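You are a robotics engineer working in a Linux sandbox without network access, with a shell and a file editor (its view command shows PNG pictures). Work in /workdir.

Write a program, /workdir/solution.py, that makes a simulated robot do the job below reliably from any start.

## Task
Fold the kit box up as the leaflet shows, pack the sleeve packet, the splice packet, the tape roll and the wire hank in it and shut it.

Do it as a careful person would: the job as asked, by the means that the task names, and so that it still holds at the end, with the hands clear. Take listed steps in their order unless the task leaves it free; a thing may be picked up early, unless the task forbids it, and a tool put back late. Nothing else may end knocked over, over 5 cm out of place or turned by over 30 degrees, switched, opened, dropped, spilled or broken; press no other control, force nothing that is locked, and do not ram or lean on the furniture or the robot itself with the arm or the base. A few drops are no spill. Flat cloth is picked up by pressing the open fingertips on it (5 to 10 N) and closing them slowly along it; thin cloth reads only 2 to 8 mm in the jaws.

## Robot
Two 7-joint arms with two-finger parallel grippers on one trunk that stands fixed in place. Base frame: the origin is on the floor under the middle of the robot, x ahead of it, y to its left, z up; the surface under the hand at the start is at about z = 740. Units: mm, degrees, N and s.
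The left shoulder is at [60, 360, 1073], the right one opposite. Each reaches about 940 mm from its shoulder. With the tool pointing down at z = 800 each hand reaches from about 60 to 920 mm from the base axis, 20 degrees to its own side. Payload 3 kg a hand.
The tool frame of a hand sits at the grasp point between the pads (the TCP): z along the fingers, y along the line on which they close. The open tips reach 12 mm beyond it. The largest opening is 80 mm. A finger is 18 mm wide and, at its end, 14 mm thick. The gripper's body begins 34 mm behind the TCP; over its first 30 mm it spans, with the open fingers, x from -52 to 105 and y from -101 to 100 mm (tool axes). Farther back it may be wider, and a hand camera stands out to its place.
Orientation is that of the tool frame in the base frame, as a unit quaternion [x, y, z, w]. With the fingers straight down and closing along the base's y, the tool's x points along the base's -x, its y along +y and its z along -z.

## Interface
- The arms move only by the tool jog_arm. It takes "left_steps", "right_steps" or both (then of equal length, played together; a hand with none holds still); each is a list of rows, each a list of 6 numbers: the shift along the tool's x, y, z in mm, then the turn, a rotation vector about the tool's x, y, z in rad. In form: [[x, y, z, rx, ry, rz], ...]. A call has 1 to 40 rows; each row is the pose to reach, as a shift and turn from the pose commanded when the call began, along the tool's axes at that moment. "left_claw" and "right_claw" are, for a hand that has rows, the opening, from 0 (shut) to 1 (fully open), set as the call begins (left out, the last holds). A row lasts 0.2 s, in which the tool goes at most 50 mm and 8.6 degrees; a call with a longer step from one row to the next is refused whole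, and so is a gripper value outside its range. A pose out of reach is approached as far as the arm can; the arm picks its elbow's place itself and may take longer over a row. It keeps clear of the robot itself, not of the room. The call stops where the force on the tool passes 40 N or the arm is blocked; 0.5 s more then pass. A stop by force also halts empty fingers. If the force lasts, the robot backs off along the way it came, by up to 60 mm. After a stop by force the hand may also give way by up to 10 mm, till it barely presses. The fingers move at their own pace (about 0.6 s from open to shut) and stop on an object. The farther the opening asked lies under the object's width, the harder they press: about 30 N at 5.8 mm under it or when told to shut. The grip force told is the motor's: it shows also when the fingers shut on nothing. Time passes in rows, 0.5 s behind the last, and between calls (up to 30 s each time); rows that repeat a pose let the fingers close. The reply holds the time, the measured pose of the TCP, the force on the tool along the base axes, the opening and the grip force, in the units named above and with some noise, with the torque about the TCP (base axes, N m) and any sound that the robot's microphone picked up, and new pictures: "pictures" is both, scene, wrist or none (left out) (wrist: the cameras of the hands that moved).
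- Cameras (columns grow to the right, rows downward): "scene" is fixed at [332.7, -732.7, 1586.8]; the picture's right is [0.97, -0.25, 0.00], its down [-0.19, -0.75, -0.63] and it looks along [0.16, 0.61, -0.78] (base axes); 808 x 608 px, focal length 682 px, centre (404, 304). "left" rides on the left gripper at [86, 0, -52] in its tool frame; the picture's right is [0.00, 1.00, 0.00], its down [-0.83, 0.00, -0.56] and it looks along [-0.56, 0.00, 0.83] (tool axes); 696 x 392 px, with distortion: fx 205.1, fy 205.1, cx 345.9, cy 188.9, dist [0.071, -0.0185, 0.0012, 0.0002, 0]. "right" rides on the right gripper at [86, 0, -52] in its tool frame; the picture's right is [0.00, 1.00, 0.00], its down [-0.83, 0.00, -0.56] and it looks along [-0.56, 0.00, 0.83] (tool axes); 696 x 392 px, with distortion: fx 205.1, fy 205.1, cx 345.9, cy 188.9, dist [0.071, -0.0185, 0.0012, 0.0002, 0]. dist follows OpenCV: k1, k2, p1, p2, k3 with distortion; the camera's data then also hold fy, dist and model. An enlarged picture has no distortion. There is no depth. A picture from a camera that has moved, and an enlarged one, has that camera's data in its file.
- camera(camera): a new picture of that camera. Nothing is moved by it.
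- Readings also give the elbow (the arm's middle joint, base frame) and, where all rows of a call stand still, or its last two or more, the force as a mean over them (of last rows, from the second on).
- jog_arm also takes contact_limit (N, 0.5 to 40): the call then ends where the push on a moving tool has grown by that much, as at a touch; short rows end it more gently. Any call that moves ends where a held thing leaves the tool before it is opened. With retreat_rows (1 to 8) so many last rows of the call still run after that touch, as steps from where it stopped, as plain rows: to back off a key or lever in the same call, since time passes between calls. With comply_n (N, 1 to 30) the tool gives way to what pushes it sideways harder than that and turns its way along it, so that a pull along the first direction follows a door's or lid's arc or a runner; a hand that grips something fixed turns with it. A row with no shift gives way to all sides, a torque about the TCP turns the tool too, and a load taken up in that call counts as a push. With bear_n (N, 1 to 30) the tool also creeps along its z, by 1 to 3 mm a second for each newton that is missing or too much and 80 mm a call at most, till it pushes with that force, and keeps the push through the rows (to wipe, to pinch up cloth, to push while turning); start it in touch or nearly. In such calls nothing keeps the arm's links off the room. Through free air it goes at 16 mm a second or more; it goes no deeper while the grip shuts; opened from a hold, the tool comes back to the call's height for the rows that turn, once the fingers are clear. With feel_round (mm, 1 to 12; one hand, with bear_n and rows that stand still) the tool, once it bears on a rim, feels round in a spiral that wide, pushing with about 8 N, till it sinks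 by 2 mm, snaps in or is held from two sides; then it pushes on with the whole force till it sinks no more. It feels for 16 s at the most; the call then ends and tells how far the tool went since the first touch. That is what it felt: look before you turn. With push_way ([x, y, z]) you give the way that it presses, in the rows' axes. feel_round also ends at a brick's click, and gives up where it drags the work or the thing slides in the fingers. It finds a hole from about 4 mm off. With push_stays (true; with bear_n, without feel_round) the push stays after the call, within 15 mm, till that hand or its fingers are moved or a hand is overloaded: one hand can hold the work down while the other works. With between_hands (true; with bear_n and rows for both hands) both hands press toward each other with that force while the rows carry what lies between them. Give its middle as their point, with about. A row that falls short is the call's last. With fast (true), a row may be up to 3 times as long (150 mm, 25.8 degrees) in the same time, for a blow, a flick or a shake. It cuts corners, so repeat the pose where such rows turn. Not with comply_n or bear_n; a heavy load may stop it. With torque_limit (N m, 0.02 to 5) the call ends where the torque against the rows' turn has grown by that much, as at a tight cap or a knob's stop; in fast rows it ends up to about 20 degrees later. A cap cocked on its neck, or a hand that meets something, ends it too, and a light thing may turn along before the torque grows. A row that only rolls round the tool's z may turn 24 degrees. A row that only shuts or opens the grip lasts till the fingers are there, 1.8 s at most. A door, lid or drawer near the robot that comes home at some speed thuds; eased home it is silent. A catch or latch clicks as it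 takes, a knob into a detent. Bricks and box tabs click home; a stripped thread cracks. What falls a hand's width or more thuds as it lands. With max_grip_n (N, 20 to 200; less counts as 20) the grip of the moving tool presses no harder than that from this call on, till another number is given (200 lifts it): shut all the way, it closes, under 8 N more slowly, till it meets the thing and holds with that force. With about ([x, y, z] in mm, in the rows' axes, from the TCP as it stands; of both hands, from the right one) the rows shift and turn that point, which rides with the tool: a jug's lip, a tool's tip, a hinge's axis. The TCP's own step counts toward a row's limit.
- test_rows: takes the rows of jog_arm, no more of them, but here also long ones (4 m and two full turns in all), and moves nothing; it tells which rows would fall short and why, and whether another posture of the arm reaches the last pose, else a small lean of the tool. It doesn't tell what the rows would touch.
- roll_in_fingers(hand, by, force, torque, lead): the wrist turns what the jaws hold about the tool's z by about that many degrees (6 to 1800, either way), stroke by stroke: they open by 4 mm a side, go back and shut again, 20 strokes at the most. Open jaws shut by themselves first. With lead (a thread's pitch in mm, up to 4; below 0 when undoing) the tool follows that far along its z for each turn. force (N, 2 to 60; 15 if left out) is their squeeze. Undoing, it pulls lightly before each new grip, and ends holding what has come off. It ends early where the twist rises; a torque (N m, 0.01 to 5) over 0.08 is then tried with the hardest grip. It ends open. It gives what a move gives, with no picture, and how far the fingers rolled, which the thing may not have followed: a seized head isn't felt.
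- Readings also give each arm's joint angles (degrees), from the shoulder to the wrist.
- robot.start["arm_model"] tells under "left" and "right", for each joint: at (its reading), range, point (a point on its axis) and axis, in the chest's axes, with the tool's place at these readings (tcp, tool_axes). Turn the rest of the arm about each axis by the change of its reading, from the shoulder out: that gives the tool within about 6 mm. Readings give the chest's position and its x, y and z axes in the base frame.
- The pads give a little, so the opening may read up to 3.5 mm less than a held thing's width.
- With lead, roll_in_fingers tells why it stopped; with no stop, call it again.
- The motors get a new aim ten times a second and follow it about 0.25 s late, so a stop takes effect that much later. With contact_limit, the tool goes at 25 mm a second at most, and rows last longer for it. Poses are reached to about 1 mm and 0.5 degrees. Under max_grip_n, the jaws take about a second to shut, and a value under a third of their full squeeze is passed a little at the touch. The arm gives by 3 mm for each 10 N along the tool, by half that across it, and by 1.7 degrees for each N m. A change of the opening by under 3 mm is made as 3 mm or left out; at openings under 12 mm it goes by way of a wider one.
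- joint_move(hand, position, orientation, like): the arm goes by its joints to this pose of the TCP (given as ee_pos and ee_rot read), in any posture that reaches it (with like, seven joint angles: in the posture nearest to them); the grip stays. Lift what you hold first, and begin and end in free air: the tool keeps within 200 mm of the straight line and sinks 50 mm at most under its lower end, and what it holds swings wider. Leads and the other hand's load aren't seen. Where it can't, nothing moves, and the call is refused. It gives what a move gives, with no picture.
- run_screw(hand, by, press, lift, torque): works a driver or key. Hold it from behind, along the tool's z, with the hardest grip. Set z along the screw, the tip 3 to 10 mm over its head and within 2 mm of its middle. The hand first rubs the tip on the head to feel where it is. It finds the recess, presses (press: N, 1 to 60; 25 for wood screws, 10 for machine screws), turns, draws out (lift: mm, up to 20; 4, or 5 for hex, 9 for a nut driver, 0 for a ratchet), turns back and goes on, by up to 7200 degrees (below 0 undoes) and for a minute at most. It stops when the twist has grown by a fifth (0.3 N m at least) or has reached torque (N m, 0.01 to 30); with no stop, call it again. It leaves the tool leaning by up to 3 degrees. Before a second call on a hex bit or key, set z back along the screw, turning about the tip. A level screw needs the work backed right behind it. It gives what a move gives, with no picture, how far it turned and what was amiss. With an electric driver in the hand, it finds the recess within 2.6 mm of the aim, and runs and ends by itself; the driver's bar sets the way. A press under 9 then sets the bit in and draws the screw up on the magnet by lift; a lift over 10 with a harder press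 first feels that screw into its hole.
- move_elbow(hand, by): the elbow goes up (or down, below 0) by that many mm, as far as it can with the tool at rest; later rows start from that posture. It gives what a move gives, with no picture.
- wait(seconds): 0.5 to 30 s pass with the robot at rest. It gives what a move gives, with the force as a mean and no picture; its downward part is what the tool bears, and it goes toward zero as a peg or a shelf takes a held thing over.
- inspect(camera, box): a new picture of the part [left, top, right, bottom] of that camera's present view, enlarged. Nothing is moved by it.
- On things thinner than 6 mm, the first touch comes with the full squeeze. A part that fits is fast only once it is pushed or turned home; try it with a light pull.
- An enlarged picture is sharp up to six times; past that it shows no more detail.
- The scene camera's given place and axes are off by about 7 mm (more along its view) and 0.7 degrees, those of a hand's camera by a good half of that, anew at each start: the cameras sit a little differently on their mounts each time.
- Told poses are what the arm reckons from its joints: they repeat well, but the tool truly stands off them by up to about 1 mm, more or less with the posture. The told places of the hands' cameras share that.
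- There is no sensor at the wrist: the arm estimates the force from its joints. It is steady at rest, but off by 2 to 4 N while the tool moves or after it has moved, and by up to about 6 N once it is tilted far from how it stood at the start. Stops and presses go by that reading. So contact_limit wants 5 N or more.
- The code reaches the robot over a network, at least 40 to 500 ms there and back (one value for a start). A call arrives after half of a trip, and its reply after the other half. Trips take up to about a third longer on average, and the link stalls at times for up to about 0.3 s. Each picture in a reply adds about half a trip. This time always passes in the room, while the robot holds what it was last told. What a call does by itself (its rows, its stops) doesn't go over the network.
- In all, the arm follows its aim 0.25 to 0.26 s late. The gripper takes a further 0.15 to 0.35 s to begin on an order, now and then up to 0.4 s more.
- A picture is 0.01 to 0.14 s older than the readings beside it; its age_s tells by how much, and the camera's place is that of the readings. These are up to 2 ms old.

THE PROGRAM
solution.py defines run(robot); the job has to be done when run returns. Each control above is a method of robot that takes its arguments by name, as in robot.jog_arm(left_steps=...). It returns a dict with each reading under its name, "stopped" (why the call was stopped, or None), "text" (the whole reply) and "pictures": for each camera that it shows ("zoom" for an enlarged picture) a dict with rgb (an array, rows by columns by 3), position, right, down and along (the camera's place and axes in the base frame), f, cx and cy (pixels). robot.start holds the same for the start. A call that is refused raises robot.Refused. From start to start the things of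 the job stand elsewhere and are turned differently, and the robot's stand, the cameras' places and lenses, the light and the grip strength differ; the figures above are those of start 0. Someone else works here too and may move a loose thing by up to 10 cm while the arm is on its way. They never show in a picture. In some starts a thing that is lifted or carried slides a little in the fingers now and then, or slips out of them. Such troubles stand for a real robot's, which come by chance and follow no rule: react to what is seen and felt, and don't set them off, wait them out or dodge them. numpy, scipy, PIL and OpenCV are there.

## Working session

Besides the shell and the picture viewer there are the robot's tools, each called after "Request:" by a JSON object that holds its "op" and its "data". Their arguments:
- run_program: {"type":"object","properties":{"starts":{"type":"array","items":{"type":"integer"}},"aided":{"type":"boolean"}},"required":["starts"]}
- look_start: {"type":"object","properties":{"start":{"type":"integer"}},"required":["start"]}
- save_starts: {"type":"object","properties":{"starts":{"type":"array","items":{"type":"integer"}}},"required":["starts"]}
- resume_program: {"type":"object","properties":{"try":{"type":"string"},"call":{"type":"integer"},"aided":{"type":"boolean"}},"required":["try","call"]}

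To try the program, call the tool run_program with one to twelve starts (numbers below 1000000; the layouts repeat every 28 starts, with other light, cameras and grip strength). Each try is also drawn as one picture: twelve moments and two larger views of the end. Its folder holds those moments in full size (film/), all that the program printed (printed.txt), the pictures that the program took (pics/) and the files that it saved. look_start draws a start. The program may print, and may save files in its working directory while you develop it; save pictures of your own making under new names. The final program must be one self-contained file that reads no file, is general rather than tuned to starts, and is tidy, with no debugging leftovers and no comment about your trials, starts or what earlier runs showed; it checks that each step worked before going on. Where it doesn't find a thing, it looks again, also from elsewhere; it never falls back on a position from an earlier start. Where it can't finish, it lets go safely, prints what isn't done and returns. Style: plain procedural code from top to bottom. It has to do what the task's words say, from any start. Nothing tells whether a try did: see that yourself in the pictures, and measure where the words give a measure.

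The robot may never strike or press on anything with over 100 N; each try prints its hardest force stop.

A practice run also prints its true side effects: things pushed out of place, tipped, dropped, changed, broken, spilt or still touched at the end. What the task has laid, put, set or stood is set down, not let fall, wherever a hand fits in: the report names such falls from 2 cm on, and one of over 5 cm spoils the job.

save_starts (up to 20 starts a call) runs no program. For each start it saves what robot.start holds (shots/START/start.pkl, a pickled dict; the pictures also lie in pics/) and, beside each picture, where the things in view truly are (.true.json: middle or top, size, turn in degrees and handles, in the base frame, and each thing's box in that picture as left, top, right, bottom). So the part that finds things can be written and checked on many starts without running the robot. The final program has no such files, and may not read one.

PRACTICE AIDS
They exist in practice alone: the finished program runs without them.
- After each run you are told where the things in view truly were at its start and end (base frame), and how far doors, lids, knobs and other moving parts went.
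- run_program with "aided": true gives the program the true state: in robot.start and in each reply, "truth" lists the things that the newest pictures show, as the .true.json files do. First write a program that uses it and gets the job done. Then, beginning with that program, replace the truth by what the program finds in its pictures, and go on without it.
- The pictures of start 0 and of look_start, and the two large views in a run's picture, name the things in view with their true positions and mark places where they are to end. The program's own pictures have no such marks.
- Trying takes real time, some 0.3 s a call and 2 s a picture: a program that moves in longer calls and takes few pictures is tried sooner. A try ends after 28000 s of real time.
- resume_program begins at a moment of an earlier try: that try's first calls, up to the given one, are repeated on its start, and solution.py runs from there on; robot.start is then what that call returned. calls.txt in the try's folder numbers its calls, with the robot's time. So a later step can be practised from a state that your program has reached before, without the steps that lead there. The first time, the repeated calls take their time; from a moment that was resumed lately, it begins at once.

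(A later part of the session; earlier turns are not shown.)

```bash
cd /workdir; cat src/00_base.py src/10_see.py
```

```text
"""Fold the kit box as the leaflet shows, pack the four things in it and shut it.

Most poses are given in the box frame: the origin lies on the table under the middle of the box's
floor, X points away from the robot, Y toward the lid and Z up. Where the lid lies to the robot's
right, that frame is a mirror image and the two hands swap their parts. Units: mm, degrees, N, s.
"""
import contextlib
import itertools
import re

import cv2
import numpy as np
from scipy.optimize import least_squares
from scipy.spatial.transform import Rotation

TABLE = 740.0
SIDES = ('left', 'right')
OUTWARD = {'left': 1, 'right': -1}
FRONT, BACK = 'front', 'back'            # the hand at the front wall and the hand at the lid
END = {FRONT: -1, BACK: 1}
NEAR, FAR = -1, 1
DOWN = np.diag([-1.0, 1.0, -1.0])        # fingers down, closing along y
AXES = dict(zip('xyz', np.eye(3)))
TIP = (0, 0, 12)
FINGER = 14.5

state = {}


# ---------------------------------------------------------------- frames and poses

def rot(axis, degrees):
    return cv2.Rodrigues(AXES[axis] * np.radians(float(degrees)))[0]


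def cos_sin(degrees):
    return np.cos(np.radians(degrees)), np.sin(np.radians(degrees))


def wrap(degrees, period=360):
    return (degrees + period / 2) % period - period / 2


def yaw_of(turn):
    return np.degrees(np.arctan2(-turn[0, 1], turn[1, 1]))


def side_of(hand):
    if hand in SIDES:
        return hand
    return 'left' if END[hand] * state['mirror'] > 0 else 'right'


def box_frame():
    x, y, yaw = state['model']['place']
    return np.array([x, y, TABLE]), rot('z', yaw) * [1, state['mirror'], 1]


def at(point, turn, offset=TIP):
    """The TCP's pose that puts a point of the tool on a point of the box frame."""
    origin, axes = box_frame()
    return origin + axes @ (np.array(point, float) - turn @ offset), axes @ turn * [1, state['mirror'], 1]


def across(hand, lean=0):
    """Fingers closing along X, the camera toward the hand's own end, leaning that way."""
    return rot('x', -END[hand] * lean) @ rot('z', -END[hand] * 90) @ DOWN


def along(lean=0):
    """Fingers closing along Y, the hand leaning toward the lid's end."""
    return rot('x', -lean) @ DOWN


def raised(pose, by):
    return pose[0] + [0, 0, by], pose[1]


# ---------------------------------------------------------------- moving and feeling

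def reading(hand, name):
    return np.array(state['reply'][f'{side_of(hand)}_{name}'], float)


def aim(hand):
    return state['aim'][side_of(hand)]


def sync(*hands):
    """Go on from where the hands are measured to be, which takes out the arms' standing error."""
    for hand in hands:
        state['aim'][side_of(hand)] = reading(hand, 'ee_pos'), Rotation.from_quat(reading(hand, 'ee_rot')).as_matrix()


def force(hand):
    return box_frame()[1].T @ reading(hand, 'wrist_force')


def where(hand, offset=TIP):
    """Where a point of the tool is measured to be, in the box frame."""
    origin, axes = box_frame()
    turn = Rotation.from_quat(reading(hand, 'ee_rot')).as_matrix() * [1, state['mirror'], 1]
    return axes.T @ (reading(hand, 'ee_pos') + turn @ offset - origin)


def row(start, pose):
    return np.r_[start[1].T @ (pose[0] - start[0]), Rotation.from_matrix(start[1].T @ pose[1]).as_rotvec()]


def in_rows(paths, mm, deg):
    """Cut the hands' paths into equally many short steps."""
    poses = {side: [aim(side)] for side in paths}
    for i in range(max(map(len, paths.values()))):
        legs = {side: row(poses[side][-1], path[min(i, len(path) - 1)]) for side, path in paths.items()}
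        need = max(max(np.linalg.norm(leg[:3]) / mm, np.degrees(np.linalg.norm(leg[3:])) / deg) for leg in legs.values())
        count = max(1, int(np.ceil(need - 1e-6)))
        for side, leg in legs.items():
            place, turn = poses[side][-1]
            for share in np.arange(1, count + 1) / count:
                poses[side].append((place + turn @ leg[:3] * share, turn @ Rotation.from_rotvec(leg[3:] * share).as_matrix()))
    return {side: path[1:] for side, path in poses.items()}


def move(paths, mm=40, deg=8, jaws=None, **options):
    """Take the hands through their poses. Tells whether a touch that was asked for ended the move."""
    todo = in_rows({side_of(hand): path for hand, path in paths.items()}, mm, deg)
    options.update({side_of(hand) + '_claw': float(width) / 80 for hand, width in (jaws or {}).items()})
    harmless = ['left the tool'] + [side + ' hand' for side in SIDES if side not in todo]
    stops = 0
    while any(todo.values()):
        steps = {side + '_steps': [row(aim(side), pose).tolist() for pose in path[:40]] for side, path in todo.items()}
        reply = state['reply'] = state['robot'].jog_arm(**steps, **options)
        state['clicks'] += ' '.join(re.findall(r'heard:.*', reply['text'])).count('click')
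        stopped = reply['stopped']
        if stopped:
            done = int((re.findall(r'row (\d+)', stopped) or [40])[0])
            rest = {side: todo[side][min(done, len(todo[side])) - 1:] if side in todo else [aim(side)] for side in SIDES}
            sync(*SIDES)
            stops += 1
            if stops < 4 and any(words in stopped for words in harmless):
                # A stop slackens both arms, so one that holds the box down leans on it again.
                todo = in_rows(rest, mm, deg)
                continue
            if 'contact_limit' in options:
                return True
            raise RuntimeError('a move was stopped: ' + stopped)
        for side, path in todo.items():
            state['aim'][side] = last = path[:40][-1]
            if any(key.startswith(side) and 'out of reach' in key for key in reply):
                sync(side)
                if np.linalg.norm(aim(side)[0] - last[0]) > 20:
                    raise RuntimeError(f'the {side} arm does not reach its pose')
        todo = {side: path[40:] for side, path in todo.items()}
        if any(todo.values()):
            todo = in_rows(todo, mm, deg)
    return False


def still(hand, rows=2):
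    return [aim(hand)] * rows


def lift(*hands, by=80, mm=40):
    move({hand: [raised(aim(hand), by)] for hand in hands}, mm=mm)


def wait(seconds):
    state['reply'] = state['robot'].wait(seconds=seconds)


def press(hand, x, y, turn, newtons, top=3):
    """Set the fingertips on the card and lean on it."""
    z = top + 9 * abs(turn[2, 0])
    sync(hand)
    move({hand: [at((x, y, z + 3.5), turn)] * 2}, mm=15)
    sync(hand)
    zero = force(hand)[2]
    z -= 0.2 * newtons
    for _ in range(5):
        move({hand: [at((x, y, z), turn)]}, mm=1)
        missing = newtons - (force(hand)[2] - zero)
        if missing < 2.5:
            return
        z -= min(4, 0.35 * missing)
    raise RuntimeError('the fingers found nothing to hold down')


def hold_down(hand, x, y, newtons, lean=14, jaws=80, top=3):
    move({hand: [at((x, y, top + 67), across(hand, lean))]}, jaws={hand: jaws})
    press(hand, x, y, across(hand, lean), newtons, top)


def ease_off(hand):
    lift(hand, by=15, mm=5)
    lift(hand)


def pinch(hand, least, most, newtons=200):
    """Shut the jaws and make sure that they hold something of the right thickness."""
    move({hand: still(hand, 1)}, jaws={hand: 0}, max_grip_n=newtons)
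    check_hold(hand, least, most)


def check_hold(hand, least, most):
    if not least < reading(hand, 'gripper_width') < most:
        raise RuntimeError(f'the {side_of(hand)} jaws do not hold what they should')


# ---------------------------------------------------------------- pictures

def view_of(side, picture):
    """A hand camera's picture without distortion, sorted into colours."""
    lens = np.array([[picture['f'], 0, picture['cx']], [0, picture.get('fy', picture['f']), picture['cy']], [0, 0, 1.0]])
    view = dict(side=side, picture=picture, lens=lens, position=np.array(picture['position'], float),
                axes=np.array([picture['right'], picture['down'], picture['along']], float).T)
    rgb = cv2.undistort(picture['rgb'].astype(np.float32), lens, np.array(picture.get('dist', np.zeros(5)), float))
    red, green, blue = cv2.split(cv2.GaussianBlur(rgb, (0, 0), 0.7) + 8)
    cast = state['cast'][side]
    a, b = np.log(red / green) - cast[0], np.log(blue / green) - cast[1]
    # Bright card drives the red channel to its limit; what is cut off there is told by the blue.
    a = np.where(red > 252, np.maximum(a, np.clip(-0.7 * b, 0, 0.2)), a)
    from_edge = on_table(view, np.argwhere(green)[:, ::-1], 0)[:, 0].reshape(green.shape) - state['edge']
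    white = (abs(a) < 0.1) & (abs(b) < 0.12) & (a - b < 0.15) & (green > 85) | (green > 240) & (blue > 240)
    table = (a < -0.07) & (b < 0.03) & (green > 9) & (green < 255) | white & (abs(from_edge) < 18)
    _, labels, stats, _ = cv2.connectedComponentsWithStats(table.astype(np.uint8))
    return dict(view, hue=np.dstack([a, b]), warm=rgb[..., 0] * np.exp(-cast[0]) - rgb[..., 1], light=green, vivid=-a - b,
                inside=from_edge > 14, white=white, table=table, bare=table & (stats[labels, cv2.CC_STAT_AREA] > 2000),
                card=(a > 0.05) & (b < -0.07) & (a + b > -0.4) & (a + b < 0.2) & (red > 35) & ~white,
                red=(a > 0.3) & (a + b > 0.25) & (red > 45),
                yellow=(a > -0.08) & (a + b < -0.5) & (red > 45),
                blue=(b > 0.2) & (b - a > 0.5) & (blue > 40))


def balance(view):
    """Learn a camera's colour cast from the card, which is the warmest large thing before the robot."""
    pixels, _ = project(view, np.array([[(x, y, TABLE) for x in range(380, 760, 10) for y in range(-350, 350, 10)]]))
    hues = sample(view['hue'], pixels)[sample(view['light'], pixels) > 20]
    warmth = hues @ [1, -1]
    a, b = np.median(hues[warmth >= np.percentile(warmth, 80)], 0)
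    blue = (b + 0.24) / 2
    state['cast'][view['side']] += [a + 0.7 * (b - blue), blue]


def snapshot(hand):
    side = side_of(hand)
    return view_of(side, state['robot'].camera(camera=side)['pictures'][side])


def camera_of(view):
    """The camera's place and axes, corrected for how it sits on its mount."""
    mount = state['model'][view['side']]
    return view['position'] + view['axes'] @ mount[:3], view['axes'] @ cv2.Rodrigues(np.radians(mount[3:6]))[0]


def project(view, points):
    """Pixels of points of the base frame, and which of them lie before the camera."""
    position, axes = camera_of(view)
    local = (points - position) @ axes
    return (local / np.maximum(local[..., 2:], 15) @ view['lens'].T)[..., :2], local[..., 2] > 15


def on_table(view, pixels, height):
    position, axes = camera_of(view)
    rays = np.c_[pixels, np.ones(len(pixels))] @ np.linalg.inv(view['lens']).T @ axes.T
    return position + rays * (TABLE + height - position[2]) / np.minimum(rays[:, 2:], -0.01)


def sample(image, pixels):
    return cv2.remap(image.astype(np.float32), pixels.astype(np.float32), None, cv2.INTER_LINEAR)


def grown(mask, size):
    return cv2.dilate(mask.astype(np.uint8), np.ones((size, size))) > 0


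# ---------------------------------------------------------------- the box as a model

def both_sides(*corners):
    return list(corners) + [(-x, y) for x, y in reversed(corners)]


def panel(parent, hinge, axis, sense, corners):
    """A convex piece of the flat blank, with points and directions along its rim."""
    corners = np.c_[corners, np.zeros(len(corners))]
    rim, ways = [], []
    for start, end in zip(corners, np.roll(corners, -1, 0)):
        length = np.linalg.norm(end - start)
        count = int(length // 7)
        rim += [start + (end - start) * (i + 0.5) / count for i in range(count)]
        ways += [(end - start) / length] * count
    return dict(parent=parent, hinge=np.array([*hinge, 1.5]), axis=axis, sense=sense,
                corners=corners, rim=np.array(rim), ways=np.array(ways))


def blank_panels():
    panels = {
        'floor': panel(None, (0, 0), 'x', 0, both_sides((91.5, -96.6), (91.5, 96.6))),
        'front wall': panel('floor', (0, -96.6), 'x', -1, both_sides((93, -149.6), (93, -96.6))),
        'wall top': panel('front wall', (0, -149.6), 'x', -1, both_sides((90, -156.3), (90, -149.6))),
        'inner wall': panel('wall top', (0, -156.3), 'x', -1, both_sides((86.5, -208.5), (89.4, -156.3))),
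        'back wall': panel('floor', (0, 96.6), 'x', 1, both_sides((91.5, 96.6), (91.5, 149.5))),
        'lid': panel('back wall', (0, 149.5), 'x', 1, both_sides((87, 149.5), (87, 332.6))),
        'flap': panel('lid', (0, 332.6), 'x', 1, both_sides((82, 332.6), (70, 377)))}
    for s in (NEAR, FAR):
        outward = np.array([s, 1])
        wing = [(87, 156), (104, 162), (117, 177), (127, 195), (132, 207), (132, 307.5), (87, 326)]
        panels['wing', s] = panel('lid', (s * 87, 0), 'y', -s, outward * wing)
        panels['tab', s] = panel('inner wall', (0, 0), 'x', 0, outward * [(31, -208), (33, -211.5), (67, -211.5), (69, -208)])
        panels['side', s] = panel('floor', (s * 91.5, 0), 'y', -s, outward * [(91.5, -93.2), (145, -93.2), (145, 93.2), (91.5, 93.2)])
        for e in END.values():
            ear = np.array([s, e]) * [(94.5, 93.2), (143.2, 93.2), (143.2, 134), (128, 153.2), (94.5, 153.2)]
            panels['ear', s, e] = panel(('side', s), (0, e * 93.2), 'x', e, ear)
    return panels


PANELS = blank_panels()


def fold(name):
    return state['model'][name][0]


def expect(folds):
    state['model'].update({name: np.array(degrees, float, ndmin=1) for name, degrees in folds.items()})


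def panel_frames():
    """For each panel, the shift and turn that take it from the flat blank into the base frame."""
    frames = {None: box_frame()}
    for name, part in PANELS.items():
        shift, turn = frames[part['parent']]
        bend = rot(part['axis'], part['sense'] * fold(name))
        frames[name] = shift + turn @ (part['hinge'] - bend @ part['hinge']), turn @ bend
    return frames


def shadow(view, frames):
    """The pixels that the model covers."""
    covered = np.zeros(view['warm'].shape, np.uint8)
    for name, part in PANELS.items():
        shift, turn = frames[name]
        points = np.r_[part['corners'], part['rim']]
        pixels, ahead = project(view, np.r_[points, points + [0, 0, 3]] @ turn.T + shift)
        if ahead.any():
            cv2.fillConvexPoly(covered, cv2.convexHull(np.round(pixels[ahead] * 8).astype(np.int32)), 1, shift=3)
    return covered


def overlap(views):
    """How many pixels under the model show card, and how many show the bare table."""
    frames = panel_frames()
    masks = [shadow(view, frames) > 0 for view in views]
    return [sum(np.count_nonzero(view[colour] & mask) for view, mask in zip(views, masks)) for colour in ('card', 'bare')]


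def match_outline(view, reach):
    """Points of the model's outline, each with the pixel close by at which card gives way to table."""
    frames = panel_frames()
    covered = shadow(view, frames)
    found = []
    for index, (name, part) in enumerate(PANELS.items()):
        shift, turn = frames[name]
        rim = part['rim']
        middle = np.broadcast_to(part['corners'].mean(0), rim.shape)
        (under, over, further, inside), ahead = project(view, np.array([rim, rim + [0, 0, 3], rim + part['ways'], middle]) @ turn.T + shift)
        normal = (further - under)[:, ::-1] * [1, -1]
        normal *= np.sign((normal * (under - inside)).sum(1, keepdims=True)) / (np.linalg.norm(normal, axis=1, keepdims=True) + 1e-9)
        upper = (normal * (over - under)).sum(1, keepdims=True) > 0
        found.append(np.c_[np.full(len(rim), index), rim + upper * [0, 0, 3], np.where(upper, over, under), normal][ahead.all(0)])
    found = np.vstack(found + [np.zeros(8)])
    found = found[sample(covered, found[:, None, 4:6] + np.array([[2.0], [4.0]]) * found[:, None, 6:]).max(1) < 0.5]
    if not len(found):
        return found
    offsets = np.arange(-reach - 2.5, reach + 2.6, 0.5)
    lines = found[:, None, 4:6] + offsets[:, None] * found[:, None, 6:]
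    warm = sample(view['warm'], lines)
    step = (sample(view['card'], lines)[:, :-10] > 0.5) * (sample(view['table'], lines)[:, 10:] > 0.5) * (warm[:, 3:-7] - warm[:, 7:-3])
    best = step.argmax(1)
    ramp = np.take_along_axis(warm, best[:, None] + np.arange(11), 1)
    share = (ramp - ramp[:, -1:]) / np.maximum(ramp[:, :1] - ramp[:, -1:], 1)
    found[:, 4:6] += (offsets[best] + 0.5 * share.sum(1) - 0.25)[:, None] * found[:, 6:]
    return found[step.max(1) > 4]


def fit_box(views, free, reaches=(12, 6, 3, 3)):
    """Fit the free parts of the model (each with its likely error) to the outline in the views.

    Gives the number of outline points that agree with the result."""
    model = state['model']
    start = np.concatenate([model[name] for name in free])
    spread = np.concatenate([np.broadcast_to(free[name], model[name].shape) for name in free]).astype(float)
    cuts = np.cumsum([len(model[name]) for name in free])[:-1]

    def misfit(change, matches):
        model.update(zip(free, np.split(start + change * spread, cuts)))
        frames = panel_frames()
        shifts, turns = (np.array([frames[name][i] for name in PANELS]) for i in (0, 1))
        errors = [0.5 * change]
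        for view, found in zip(views, matches):
            part = found[:, 0].astype(int)
            pixels = project(view, np.einsum('nij,nj->ni', turns[part], found[:, 1:4]) + shifts[part])[0]
            errors.append(((pixels - found[:, 4:6]) * found[:, 6:]).sum(1) + model[view['side']][6])
        return np.concatenate(errors)

    change = np.zeros(len(start))
    for reach in reaches:
        matches = [match_outline(view, reach) for view in views]
        change = least_squares(misfit, change, args=(matches,), bounds=(-3, 3), loss='cauchy', f_scale=reach / 4, max_nfev=12).x
        errors = misfit(change, matches)[len(start):]
    return int((abs(errors) < 1).sum())


def contrast(views, name):
    """How much darker an upright panel is just inside its rim than just outside."""
    part = PANELS[name]
    shift, turn = panel_frames()[name]
    inward = (part['corners'].mean(0) - part['rim']) / 10
    points = (np.array([part['rim'] - inward, part['rim'] + inward]) + [0, 0, 1.5]) @ turn.T + shift
    return sum(np.subtract(*np.log1p(sample(view['light'], project(view, points)[0]))).clip(-0.5, 0.5).sum() for view in views)


def scan(choices, score):
    """Of all combinations of the given values, keep the one for which the model scores best."""
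    combinations = [dict(zip(choices, values)) for values in itertools.product(*choices.values())]
    scores = []
    for combination in combinations:
        expect(combination)
        scores.append(score())
    expect(combinations[int(np.argmax(scores))])


# ---------------------------------------------------------------- the table from above

CELL = 5.0
PLAN = np.stack(np.meshgrid(np.arange(100, 1150, CELL), np.arange(-850, 850, CELL), indexing='ij'), -1)


def from_above(views, colour):
    """For each spot of the table, the share of the views that show this colour there."""
    points = np.dstack([PLAN, np.full(PLAN.shape[:2], TABLE)])
    votes, voters = 0, 0.02
    for view in views:
        pixels, ahead = project(view, points)
        rays = view['position'] - points
        weight = ahead * (rays[..., 2] / np.linalg.norm(rays, axis=2)) ** 2
        votes += weight * sample(view[colour], pixels)
        voters += weight * sample(view['table'] | view['card'] | view['white'] | view['blue'], pixels)
    return (votes / voters).astype(np.float32)


def stencil(polygons, turn, size):
    image = np.zeros((2 * size + 1, 2 * size + 1), np.float32)
    for corners in polygons:
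        cells = (np.array(corners)[:, :2] @ turn[:2, :2].T / CELL + size)[:, ::-1]
        cv2.fillConvexPoly(image, np.round(cells * 8).astype(np.int32), 1, shift=3)
    return image


def best_spot(evidence, pattern):
    scores = cv2.filter2D(evidence, -1, pattern, borderType=cv2.BORDER_CONSTANT) / abs(pattern).sum()
    cell = np.unravel_index(scores.argmax(), scores.shape)
    return float(scores[cell]), *PLAN[cell]


def find_blank(views):
    """Search the whole table for the flat blank."""
    evidence = from_above(views, 'card') - from_above(views, 'table')
    spots = []
    for yaw in range(-90, 270, 4):
        shape = stencil([part['corners'] for part in PANELS.values()], rot('z', yaw), 84)
        spots.append((*best_spot(evidence, 2 * shape - cv2.dilate(shape, np.ones((9, 9)))), yaw))
    score, x, y, yaw = max(spots)
    state['mirror'] = 1 if yaw < 90 else -1
    state['model']['place'] = np.array([x, y, wrap(yaw, 180)])
    return score > 0.5 and fit_box(views, {'place': (20, 20, 5)}, (12, 8, 8)) > 30


def find_leaflet(views):
    """The middle and the turn of the line on which the leaflet stands."""
    evidence = from_above(views, 'white') - from_above(views, 'table') - from_above(views, 'card')
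    evidence[(PLAN[..., 0] < state['edge'] + 100) | (PLAN[..., 0] > state['edge'] + 620)] = -1
    spots = []
    for yaw in range(-40, 41):
        sheet = stencil([[(3, -207), (18, -207), (18, 207), (3, 207)]], rot('z', yaw), 56)
        around = stencil([[(-18, -245), (18, -245), (18, 245), (-18, 245)]], rot('z', yaw), 56)
        spots.append((*best_spot(evidence, 2 * sheet - around), yaw))
    score, *state['leaflet'] = max(spots)
    return score > 0.37


def find_edge(views):
    """Where the bright strip on the table's near edge lies, and where it ends."""
    white = from_above(views, 'white')
    ridge = (white - np.maximum(np.roll(white, 5, 0), np.roll(white, -5, 0))) * (PLAN[..., 0] < state['model']['place'][0] - 40)
    scores = ridge[:, abs(PLAN[0, :, 1]) < 500].mean(1)
    best = scores.argmax()
    if scores[best] < 0.12:
        return False
    ys = PLAN[0, ridge[max(best - 2, 0):best + 3].max(0) > 0.1, 1]
    state.update(edge=PLAN[best, 0, 0], ends=(ys.min(), ys.max()))
    return True


def find_bin(views):
    """For each spot of the table, how far off the nearest large blue thing is."""
    blue = cv2.morphologyEx((from_above(views, 'blue') > 0.5).astype(np.uint8), cv2.MORPH_OPEN, np.ones((17, 17)))
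    state['bin'] = np.minimum(cv2.distanceTransform(1 - blue, cv2.DIST_L2, 5), 200) * CELL


# ---------------------------------------------------------------- the things to pack

def solid(length, width, low, high, rounded=False):
    if rounded:
        turns = np.radians(np.arange(7.5, 360, 15))
        plan = np.c_[np.sign(np.cos(turns)) * (length - width) + width * np.cos(turns), width * np.sin(turns)] / 2
    else:
        plan = np.array(both_sides((length, -width), (length, width))) / 2
    return np.array([(x, y, z) for x, y in plan for z in (low, high)])


# In the order of packing. Each lies lengthwise along X at its spot, which leaves the fingers room.
THINGS = {
    'tape roll': dict(colour='red', length=54, width=54, spot=(49, 14), shape=solid(54, 54, 0, 19, True)),
    'splice packet': dict(colour='blue', length=70, width=48, spot=(-42, 14), shape=solid(70, 48, 0, 21)),
    'sleeve packet': dict(colour='yellow', length=100, width=40, spot=(10, -37), shape=solid(100, 40, 0, 20)),
    'wire hank': dict(colour='wire', length=108, width=40, spot=(10, 67),
                      shape=np.r_[solid(108, 34, 3, 17, True), solid(22, 40, 2, 19)])}
BEARINGS = np.array(cos_sin(np.arange(0, 360, 15)))


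def patches(view, colour):
    """The outlines of the patches of one colour that lie on the table or on the card."""
    if colour == 'wire':
        # The wire is a stronger green than the table and has a white band, unlike the floor and the table's edge.
        green = view['table'] & view['inside']
        seen = green & (view['vivid'] > np.percentile(np.r_[view['vivid'][green], 0], 40) + 0.38)
        masks = [seen | view['white'] & view['inside'] & grown(seen, 41)]
    else:
        # A highlight bleaches the colour, so whatever is neither table nor box is tried as well.
        seen = view[colour]
        masks = [seen, seen | ~view['table'] & (view['light'] > 70) & ~grown(shadow(view, panel_frames()), 9)]
    for mask in masks:
        _, labels, stats, _ = cv2.connectedComponentsWithStats(grown(mask, 4).astype(np.uint8))
        for label in np.flatnonzero(stats[1:, cv2.CC_STAT_AREA] > 120) + 1:
            patch = labels == label
            banded = colour != 'wire' or 0.04 < view['white'][patch].mean() < 0.6
            if banded and seen[patch].mean() > 0.03 and (view['table'] | view['card'])[grown(patch, 9) & ~patch].mean() > 0.5:
                yield cv2.convexHull(np.argwhere(patch & mask)[:, ::-1].astype(np.float32))[:, 0]


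def sightings(view, name):
    """Each place (x, y, turn) where the thing's shape fits a patch of its colour, after the misfit in mm."""
    thing = THINGS[name]
    for outline in patches(view, thing['colour']):
        (x, y), (length, width), yaw = cv2.minAreaRect(on_table(view, outline, 12)[:, :2].astype(np.float32))
        if not (state['edge'] - 20 < x < state['edge'] + 650 and abs(y) < 800 and 0.6 < max(length, width) / thing['length'] < 2):
            continue

        def misfit(place):
            pixels = project(view, thing['shape'] @ rot('z', place[2]).T + [place[0], place[1], TABLE + ground(place)])[0]
            return (pixels @ BEARINGS).max(0) - (outline @ BEARINGS).max(0)

        fit = min((least_squares(misfit, [x, y, start], max_nfev=20) for start in (yaw, yaw + 90)), key=lambda f: f.cost)
        distance = np.linalg.norm(view['position'] - [x, y, TABLE])
        error = np.sqrt(np.mean(fit.fun ** 2)) * distance / view['lens'][0, 0]
        if error < 3 + distance / 200:
            yield error + distance / 150, fit.x


def find_thing(views, name):
    found = [sighting for view in views for sighting in sightings(view, name)]
    if found:
        state['things'][name] = min(found, key=lambda sighting: sighting[0])[1]
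    return bool(found)


def local(points, place):
    """Points of the base frame as seen from a place (x, y, turn) on the table."""
    return (points - [place[0], place[1], TABLE]) @ rot('z', place[2])


def ground(place):
    """The height of what a thing at this place lies on: the table or the card."""
    x, y, _ = local(np.array([place[0], place[1], TABLE]), state['model']['place'])
    return 3 if abs(x) < 92 and -97 < y * state['mirror'] < 333 else 0
```

```bash
cd /workdir; cat src/20_look.py
```

```text
# ---------------------------------------------------------------- looking

def posed(x, y, height, yaw=0):
    """A pose of the base frame with the fingertips that high over the table."""
    return np.array([x, y, TABLE + height + 12]), rot('z', yaw) @ DOWN


def overview(turn):
    """Pictures of the whole table, from other places at each turn."""
    views = []
    for x, y, height, yaw in ((375 + 50 * turn, 270 - 30 * turn, 350, 0), (560 - 40 * turn, 460, 320, 80)):
        move({'left': [posed(x, y, height, -yaw)] * 2, 'right': [posed(x, -y, height, yaw)] * 2}, jaws={'left': 80, 'right': 80})
        views += [snapshot(side) for side in SIDES]
    return views


def survey():
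    """Find the blank, the table's edge, the leaflet, the bin and the things."""
    for turn in range(3):
        views = overview(turn)
        for view in views[:2]:
            balance(view)
        views = [view_of(view['side'], view['picture']) for view in views]
        if find_blank(views) and find_edge(views) and find_leaflet(views):
            find_bin(views)
            for name in THINGS:
                find_thing(views, name)
            if len(state['things']) == len(THINGS) or turn == 2:
                return
    raise RuntimeError('the blank, the table or the leaflet was not found')


LOW = {FRONT: (-130, 150), BACK: (190, 150)}
HIGH = {FRONT: (-170, 300), BACK: (300, 300)}


def look(*scans, spots=LOW, either=({},)):
    """Measure where the box lies and how far the folds named in the scans stand, and in the best of the rival scans.

    A hand that has no spot to look from is holding the box in its place."""
    def cover():
        return np.subtract(*overlap(views))

    def settle(rival):
        expect(start)
        for reaches in ((30, 16, 8), (8, 4, 3)):
            for choices in (rival, *scans):
                scan(choices, cover)
            agree = fit_box(views, free, reaches)
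        card, table = overlap(views)
        good = agree > 25 * len(views) and table < (0.04 + 0.01 * again) * card
        return card - 3 * table + 6 * agree, good, {name: model[name] for name in free}

    model = state['model']
    free = {'place': (20, 20, 5) if len(spots) > 1 else (2, 1, 0.5), **{name: 2.8 for choices in (*either, *scans) for name in choices}}
    before = {name: model[name] for name in free}
    for again in range(3):
        move({hand: [at((0, y, height + 30 * again), across(hand))] * 2 for hand, (y, height) in spots.items()}, jaws=dict.fromkeys(spots, 80))
        sync(*spots)
        views = [snapshot(hand) for hand in spots]
        for step in (30, 10) if again and len(spots) > 1 else ():
            scan({'place': [model['place'] + np.multiply(shift, (step, step, step / 3))
                            for shift in itertools.product(range(-3, 4), range(-3, 4), range(-2, 3))]}, cover)
        start = {name: model[name] for name in free}
        _, good, best = max(map(settle, either), key=lambda result: result[0])
        expect(best if good else before)
        if good:
            return views
    raise RuntimeError('the box does not look as it should')


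def spread_elbow(side):
    """Bring an arm into a plain posture with its elbow a little outward, clear of the other arm."""
    (x, y, _), turn = aim(side)
    inward = np.degrees(np.arctan2(360 - OUTWARD[side] * y, x - 60))
    if abs(reading(side, 'joint angles')[2] - 30) > 8:
        with contextlib.suppress(state['robot'].Refused):
            state['reply'] = state['robot'].joint_move(
                hand=side, position=reading(side, 'ee_pos').tolist(), orientation=reading(side, 'ee_rot').tolist(),
                like=[float(inward - 35), 0, 35, 135, 0, 50, float(inward + OUTWARD[side] * yaw_of(turn))])
            sync(side)


def spread_elbows():
    move({hand: [at((0, y, height), across(hand))] for hand, (y, height) in HIGH.items()})
    for side in SIDES:
        spread_elbow(side)


def calibrate():
    """Learn how the hands' cameras sit on their mounts, from the flat blank seen with the hands turned."""
    views = []
    for x, apart, height, yaw in ((-50, 150, 110, -40), (-20, 140, 210, 0), (0, 130, 130, 85)):
        move({hand: [at((x, 70 + e * apart, height), rot('z', -e * yaw) @ DOWN)] * 3 for hand, e in END.items()}, jaws={FRONT: 80, BACK: 80})
        views += [snapshot(hand) for hand in END]
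    mount = (5, 5, 6, 0.5, 0.5, 0.5, 0.2)
    fit_box(views, {'place': (20, 20, 5), 'left': mount, 'right': mount}, (16, 8, 4, 3))
    if min(len(match_outline(view, 1)) for view in views) < 40:
        raise RuntimeError('the pictures of the blank do not agree')


# ---------------------------------------------------------------- picking and placing

def hand_points(opening):
    """Corners of the fingers, the gripper's body, its camera and the wrist, in the tool frame."""
    blocks = [((-9, 9), (opening / 2, opening / 2 + FINGER), (0, 12)), ((-9, 9), (-opening / 2, -opening / 2 - FINGER), (0, 12)),
              ((-25, 25), (-101, -50, 0, 50, 101), (-34, -105)), ((70, 108), (-15, 15), (-37, -75)),
              ((-52,), (-15, 15), (-42, -80)), ((-40, 40), (-88, 45), (-110, -145)), ((-65, 65), (-65, 65), (-170, -290))]
    return np.array([(x, y, z) for xs, ys, zs in blocks for x in xs for y in ys for z in zs], float)


def is_free(points, name):
    """Whether these points keep off the leaflet, the bin, the box and the other things."""
    x, y, z = local(points, state['leaflet']).T
    hits = (abs(y) < 225) & (z < 280) & (x > 0.7 * z - 15)
    hits |= (sample(state['bin'], ((points[:, :2] - PLAN[0, 0]) / CELL).clip(0, np.array(PLAN.shape[:2]) - 1)[None, :, ::-1])[0] < 15) & (z < 150)
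    if fold('front wall') > 45:
        x, y, z = local(points, state['model']['place']).T
        y = y * state['mirror']
        between_walls = (abs(x) < 83) & ((y > -85) & (y < 89) | (y > 103) & (y < 325))
        hits |= (abs(x) < 100) & (y > -105) & (y < 365) & (z < 57) & ~between_walls
    for other, place in state['things'].items():
        x, y, z = local(points, place).T
        hits |= (other != name) & (abs(x) < THINGS[other]['length'] / 2 + 5) & (abs(y) < THINGS[other]['width'] / 2 + 5) & (z < 26)
    return not hits.any()


def can_reach(side, pose):
    out = pose[0] - 210 * pose[1][:, 2] - [60, 360 * OUTWARD[side], 1073]
    flat = out - pose[1][:, 2] * (out @ pose[1][:, 2])
    twist = OUTWARD[side] * (yaw_of(pose[1]) - np.degrees(np.arctan2(out[1], out[0])))
    return 215 < np.linalg.norm(out - 88 * flat / np.linalg.norm(flat)) < 703 and -185 < twist < 105


def backed_off(pose, by):
    return pose[0] - by * pose[1][:, 2], pose[1]


def grasp_at(name, place, half, skew, nod, roll, shift, narrower):
    """The pose and the opening for one way to take a thing."""
    thing = THINGS[name]
    opening = min(80, (thing['width'] + 18 * abs(cos_sin(skew)[1])) / cos_sin(skew)[0] + 34 - narrower)
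    height = max(9, 2 + (opening / 2 + FINGER) * abs(cos_sin(roll)[1]) + 9 * abs(cos_sin(nod)[1]))
    turn = rot('z', place[2] + half + skew) @ rot('y', nod) @ rot('x', roll) @ DOWN
    point = rot('z', place[2]) @ [shift, 0, 0] + [place[0], place[1], TABLE + ground(place) + height]
    return (point - turn @ TIP, turn), opening


def choose_grasp(name, side, place, plain_only=False):
    """The plainest way to take a thing that the arm reaches and for which there is room."""
    thing = THINGS[name]
    is_round = thing['length'] == thing['width']
    ways = [(half, skew, nod, roll, shift, narrower)
            for half in (np.arange(0, 360, 20) - place[2] if is_round else (0, 180))
            for skew in ((0,) if is_round else (0, -12, 12, -25, 25, -38, 38))
            for nod in (0, -10, 10, -20, 20, -30, 30) for roll in (0, -10, 10)
            for shift in ((0, -25, 25) if thing['colour'] == 'yellow' else (0,)) for narrower in (0, 14)]
    ways.sort(key=lambda way: np.abs(way[1:]) @ [1, 0.8, 2, 0.5, 0.3] + abs(wrap(place[2] + way[0])) / 30)
    for way in ways:
        if plain_only and any(way[1:]):
            break
        pose, opening = grasp_at(name, place, *way)
        points = np.vstack([hand_points(opening) @ pose[1].T + backed_off(pose, by)[0] for by in (0, 75)])
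        if can_reach(side, pose) and points[:, 2].min() > TABLE + 1 and is_free(points, name):
            return way
    return None


def travel(side, pose, height, **options):
    """Go to a pose at this height, passing in front of the leaflet."""
    lane = state['leaflet'][0] - 210 * abs(cos_sin(state['leaflet'][2])[1]) - 90
    stops = [(np.array([min(p[0], lane), p[1], TABLE + height + 12]), turn) for p, turn in (aim(side), pose)]
    beside = pose[0][1] - state['leaflet'][1], aim(side)[0][1] - state['leaflet'][1]
    if min(beside) > 340 or max(beside) < -340:
        stops = [(np.array([p[0], p[1], TABLE + height + 12]), turn) for p, turn in (aim(side), pose)]
    halfway = (stops[0][0] + stops[1][0]) / 2, rot('z', np.mean([yaw_of(turn) for _, turn in stops])) @ DOWN
    move({side: [stops[0], halfway, stops[1], pose, pose]}, **options)


def stand_by(side):
    travel(side, posed(420, 400 * OUTWARD[side], 250), 250, jaws={side: 80})
    spread_elbow(side)


def pick(name):
    """Take a thing up after a close look. Gives the hand, and whether it holds the thing squarely."""
    misses = 0
    for _ in range(8):
        if name not in state['things']:
            if misses > 2:
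                break
            find_thing(overview(misses), name)
            misses += 1
            continue
        place = state['things'][name]
        side = 'left' if place[1] > state['model']['place'][1] else 'right'
        way = choose_grasp(name, side, place)
        if way is None:
            raise RuntimeError(f'there is no room to take the {name}')
        over = backed_off(grasp_at(name, place, *way)[0], 75)
        if np.linalg.norm(over[0] - aim(side)[0]) > 60:
            travel(side, over, 130, jaws={side: 80})
        else:
            move({side: [over] * 2}, jaws={side: 80})
        sync(side)
        if not find_thing([snapshot(side)], name):
            del state['things'][name]
            continue
        seen = state['things'][name]
        seen[2] = place[2] + wrap(seen[2] - place[2], 180) * (THINGS[name]['length'] != THINGS[name]['width'])
        if np.abs(seen - place).max() > 6:
            continue
        pose, opening = grasp_at(name, seen, *way)
        move({side: [backed_off(pose, 28)]}, mm=15, jaws={side: opening})
        if not move({side: [pose]}, mm=5, contact_limit=10):
            move({side: still(side, 1)}, jaws={side: 0}, max_grip_n=20)
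            if holds(side, name):
                state['load'] = side
                lift(side, by=30, mm=10)
                return side, not any(way[2:4])
        move({side: still(side) + [backed_off(pose, 75)]}, mm=20, jaws={side: opening})
    raise RuntimeError(f'the {name} was not found or not gripped')


def holds(side, name):
    return -9 < reading(side, 'gripper_width') - THINGS[name]['width'] < 5


def set_down(side, name, pose):
    """Lower a held thing until it stands."""
    if not holds(side, name):
        state['load'] = None
        raise RuntimeError(f'the {name} has slipped out of the jaws')
    move({side: [raised(pose, -1)]}, mm=5, contact_limit=7)
    if aim(side)[0][2] > pose[0][2] + 24:
        raise RuntimeError(f'the {name} met something on its way down')


def release(side):
    move({side: still(side, 3) + [raised(aim(side), 70)]}, mm=14, jaws={side: min(80, reading(side, 'gripper_width') + 8)})
    state['load'] = None


def in_the_way(points, target):
    """Whether any of the points lies where the blank passes or the fingers work."""
    start = state['model']['place']
    for share in np.linspace(0, 1, 9):
        x, y, _ = (local(points, start + share * (target - start)) * [1, state['mirror'], 1]).T
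        if ((abs(x) < 145) & (y > -160) & (y < 330) | (abs(x) < 90) & (y > -248) & (y < 413)).any():
            return True
    return bool(((abs(x) < 185) & (abs(y) < 110) | (abs(x) < 155) & (y > -235) & (y < 400) | (abs(x) < 40) & (y > -325) & (y < 500)).any())


def put_aside(side, name, target):
    """Set the held thing down at the nearest free spot that is easy to reach."""
    sign = OUTWARD[side]
    spots = [np.array([x, sign * y, 0.0]) for x in np.arange(75, 420, 20) + state['edge'] for y in range(200, 640, 20)
             if state['ends'][0] + 90 < sign * y < state['ends'][1] - 90 and 340 < x < 780]
    for spot in sorted(spots, key=lambda spot: np.linalg.norm(spot[:2] - aim(side)[0][:2])):
        room = np.array([(x, y, 10) for x in np.linspace(-70, 70, 8) for y in np.linspace(-50, 50, 6)]) + [spot[0], spot[1], TABLE]
        if not in_the_way(room, target) and is_free(room, name) and choose_grasp(name, side, spot, True):
            pose = posed(spot[0], spot[1], 9)
            travel(side, raised(pose, 30), 85 if fold('front wall') > 45 else 45, mm=30)
            set_down(side, name, pose)
            release(side)
            state['things'][name] = spot
            return
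    raise RuntimeError(f'there is no free spot for the {name}')


# ---------------------------------------------------------------- trying again and letting go

def free_hand(side):
    """Set down what the hand carries, open it, draw it back and unwind its wrist."""
    if state['load'] == side and reading(side, 'gripper_width') > 8:
        state['load'] = None
        move({side: [raised(aim(side), TABLE + 20 - aim(side)[0][2])]}, mm=5, contact_limit=7)
    place, turn = backed_off(aim(side), np.clip(TABLE + 150 - aim(side)[0][2], 30, 110))
    roll, outward = reading(side, 'joint angles')[6], OUTWARD[side]
    unwound = place + [0, 30 * outward, 0], turn @ rot('z', (roll - np.clip(roll, -150, 60)) * outward)
    move({side: still(side, 4) + [(place, turn), unwound]}, mm=15, jaws={side: min(80, reading(side, 'gripper_width') + 20)})


def let_go():
    """Free the working hand and then the one that holds the box; one that is hemmed in has another turn."""
    wait(0.5)
    waiting = sorted(SIDES, key=lambda side: reading(side, 'wrist_force')[2])
    for side in waiting * 3:
        if side in waiting:
            with contextlib.suppress(RuntimeError, state['robot'].Refused):
                free_hand(side)
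                waiting.remove(side)
    state['load'] = None
    sync(*SIDES)


def attempt(action, *arguments):
    """Do an action; if it goes wrong, free the hands so that the next look can tell what is left to do."""
    try:
        action(*arguments)
        return True
    except (RuntimeError, state['robot'].Refused):
        let_go()
        return False


def fold_until(name, least, action):
    """Repeat an action on a panel until a look shows that it stays folded at least this far."""
    for again in range(5):
        if fold(name) >= least - again:
            return
        if again < 4:
            done = attempt(action, *name[1:], again)
            views = look({name: range(120, -1, -5)})
            if name[0] == 'ear' and fold(name) > 22:
                # From here on an ear stands before other card, and only its shading tells how far it has turned.
                scan({name: range(least if done and again else 25, 106)}, lambda: contrast(views, name))
    raise RuntimeError(f'one {name[0]} does not stay folded')


# ---------------------------------------------------------------- laying the blank out

def work_place():
    """Where the blank lies square, on the table and with room for the hands before the leaflet."""
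    y = -80 * state['mirror']
    lx, ly, turn = state['leaflet']
    foot = min(lx - np.tan(np.radians(turn)) * np.clip(y + dy * state['mirror'] - ly, -210, 210) for dy in (-90, 110))
    nearest, farthest = state['edge'] + 140, foot - 195
    return np.array([min(max(530, nearest + 15), max(farthest - 15, (nearest + farthest) / 2)), y, 0.0])


def shift_thing(name, target):
    side, _ = pick(name)
    put_aside(side, name, target)
    stand_by(side)


def carry_blank(target):
    """Clamp the blank lightly by its two ends between the hands and slide it to the target."""
    def ends(*steps):
        return {hand: [at((0, y + END[hand] * gap, z), across(hand)) for gap, z in steps] for hand, y in ((FRONT, -220.5), (BACK, 386))}

    move(ends((-40, 200), (14, 50)), jaws={FRONT: 80, BACK: 80})
    move(ends((14, 7), (14, 7)), mm=20)
    sync(FRONT, BACK)
    move(ends((11, 0.8)), mm=1.5)
    zero = force(BACK)[1] - force(FRONT)[1]
    for gap in (-1.5, -3, -4.5):
        move(ends((gap, 0.8)), mm=3)
        if force(BACK)[1] - force(FRONT)[1] - zero > 7:
            break
    move(ends((gap, 4)), mm=2)
    start, paths = state['model']['place'], {FRONT: [], BACK: []}
    for share in np.linspace(0.1, 1, 10):
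        expect({'place': start + share * (target - start)})
        for hand, poses in ends((gap, 4)).items():
            paths[hand] += poses
    move(paths, mm=10, deg=3)
    move(ends((12, 4), (14, 50)), mm=8)


def lay_out():
    survey()
    target = work_place()
    for _ in range(12):
        for name, place in list(state['things'].items()):
            if in_the_way(THINGS[name]['shape'] @ rot('z', place[2]).T + [place[0], place[1], TABLE], target):
                attempt(shift_thing, name, target)
                break
        else:
            if (abs(state['model']['place'] - target) > (8, 20, 2.5)).any():
                attempt(carry_blank, target)
            elif attempt(calibrate):
                return
        move({side: [posed(target[0] - 60, target[1] + 80 * state['mirror'] + dy, 300)] * 2
              for side, dy in zip(SIDES, (230, -230))}, jaws={'left': 80, 'right': 80})
        views = [snapshot(side) for side in SIDES]
        if not find_blank(views):
            survey()
        for name in THINGS:
            find_thing(views, name)
    raise RuntimeError('the blank could not be laid square and clear')
```

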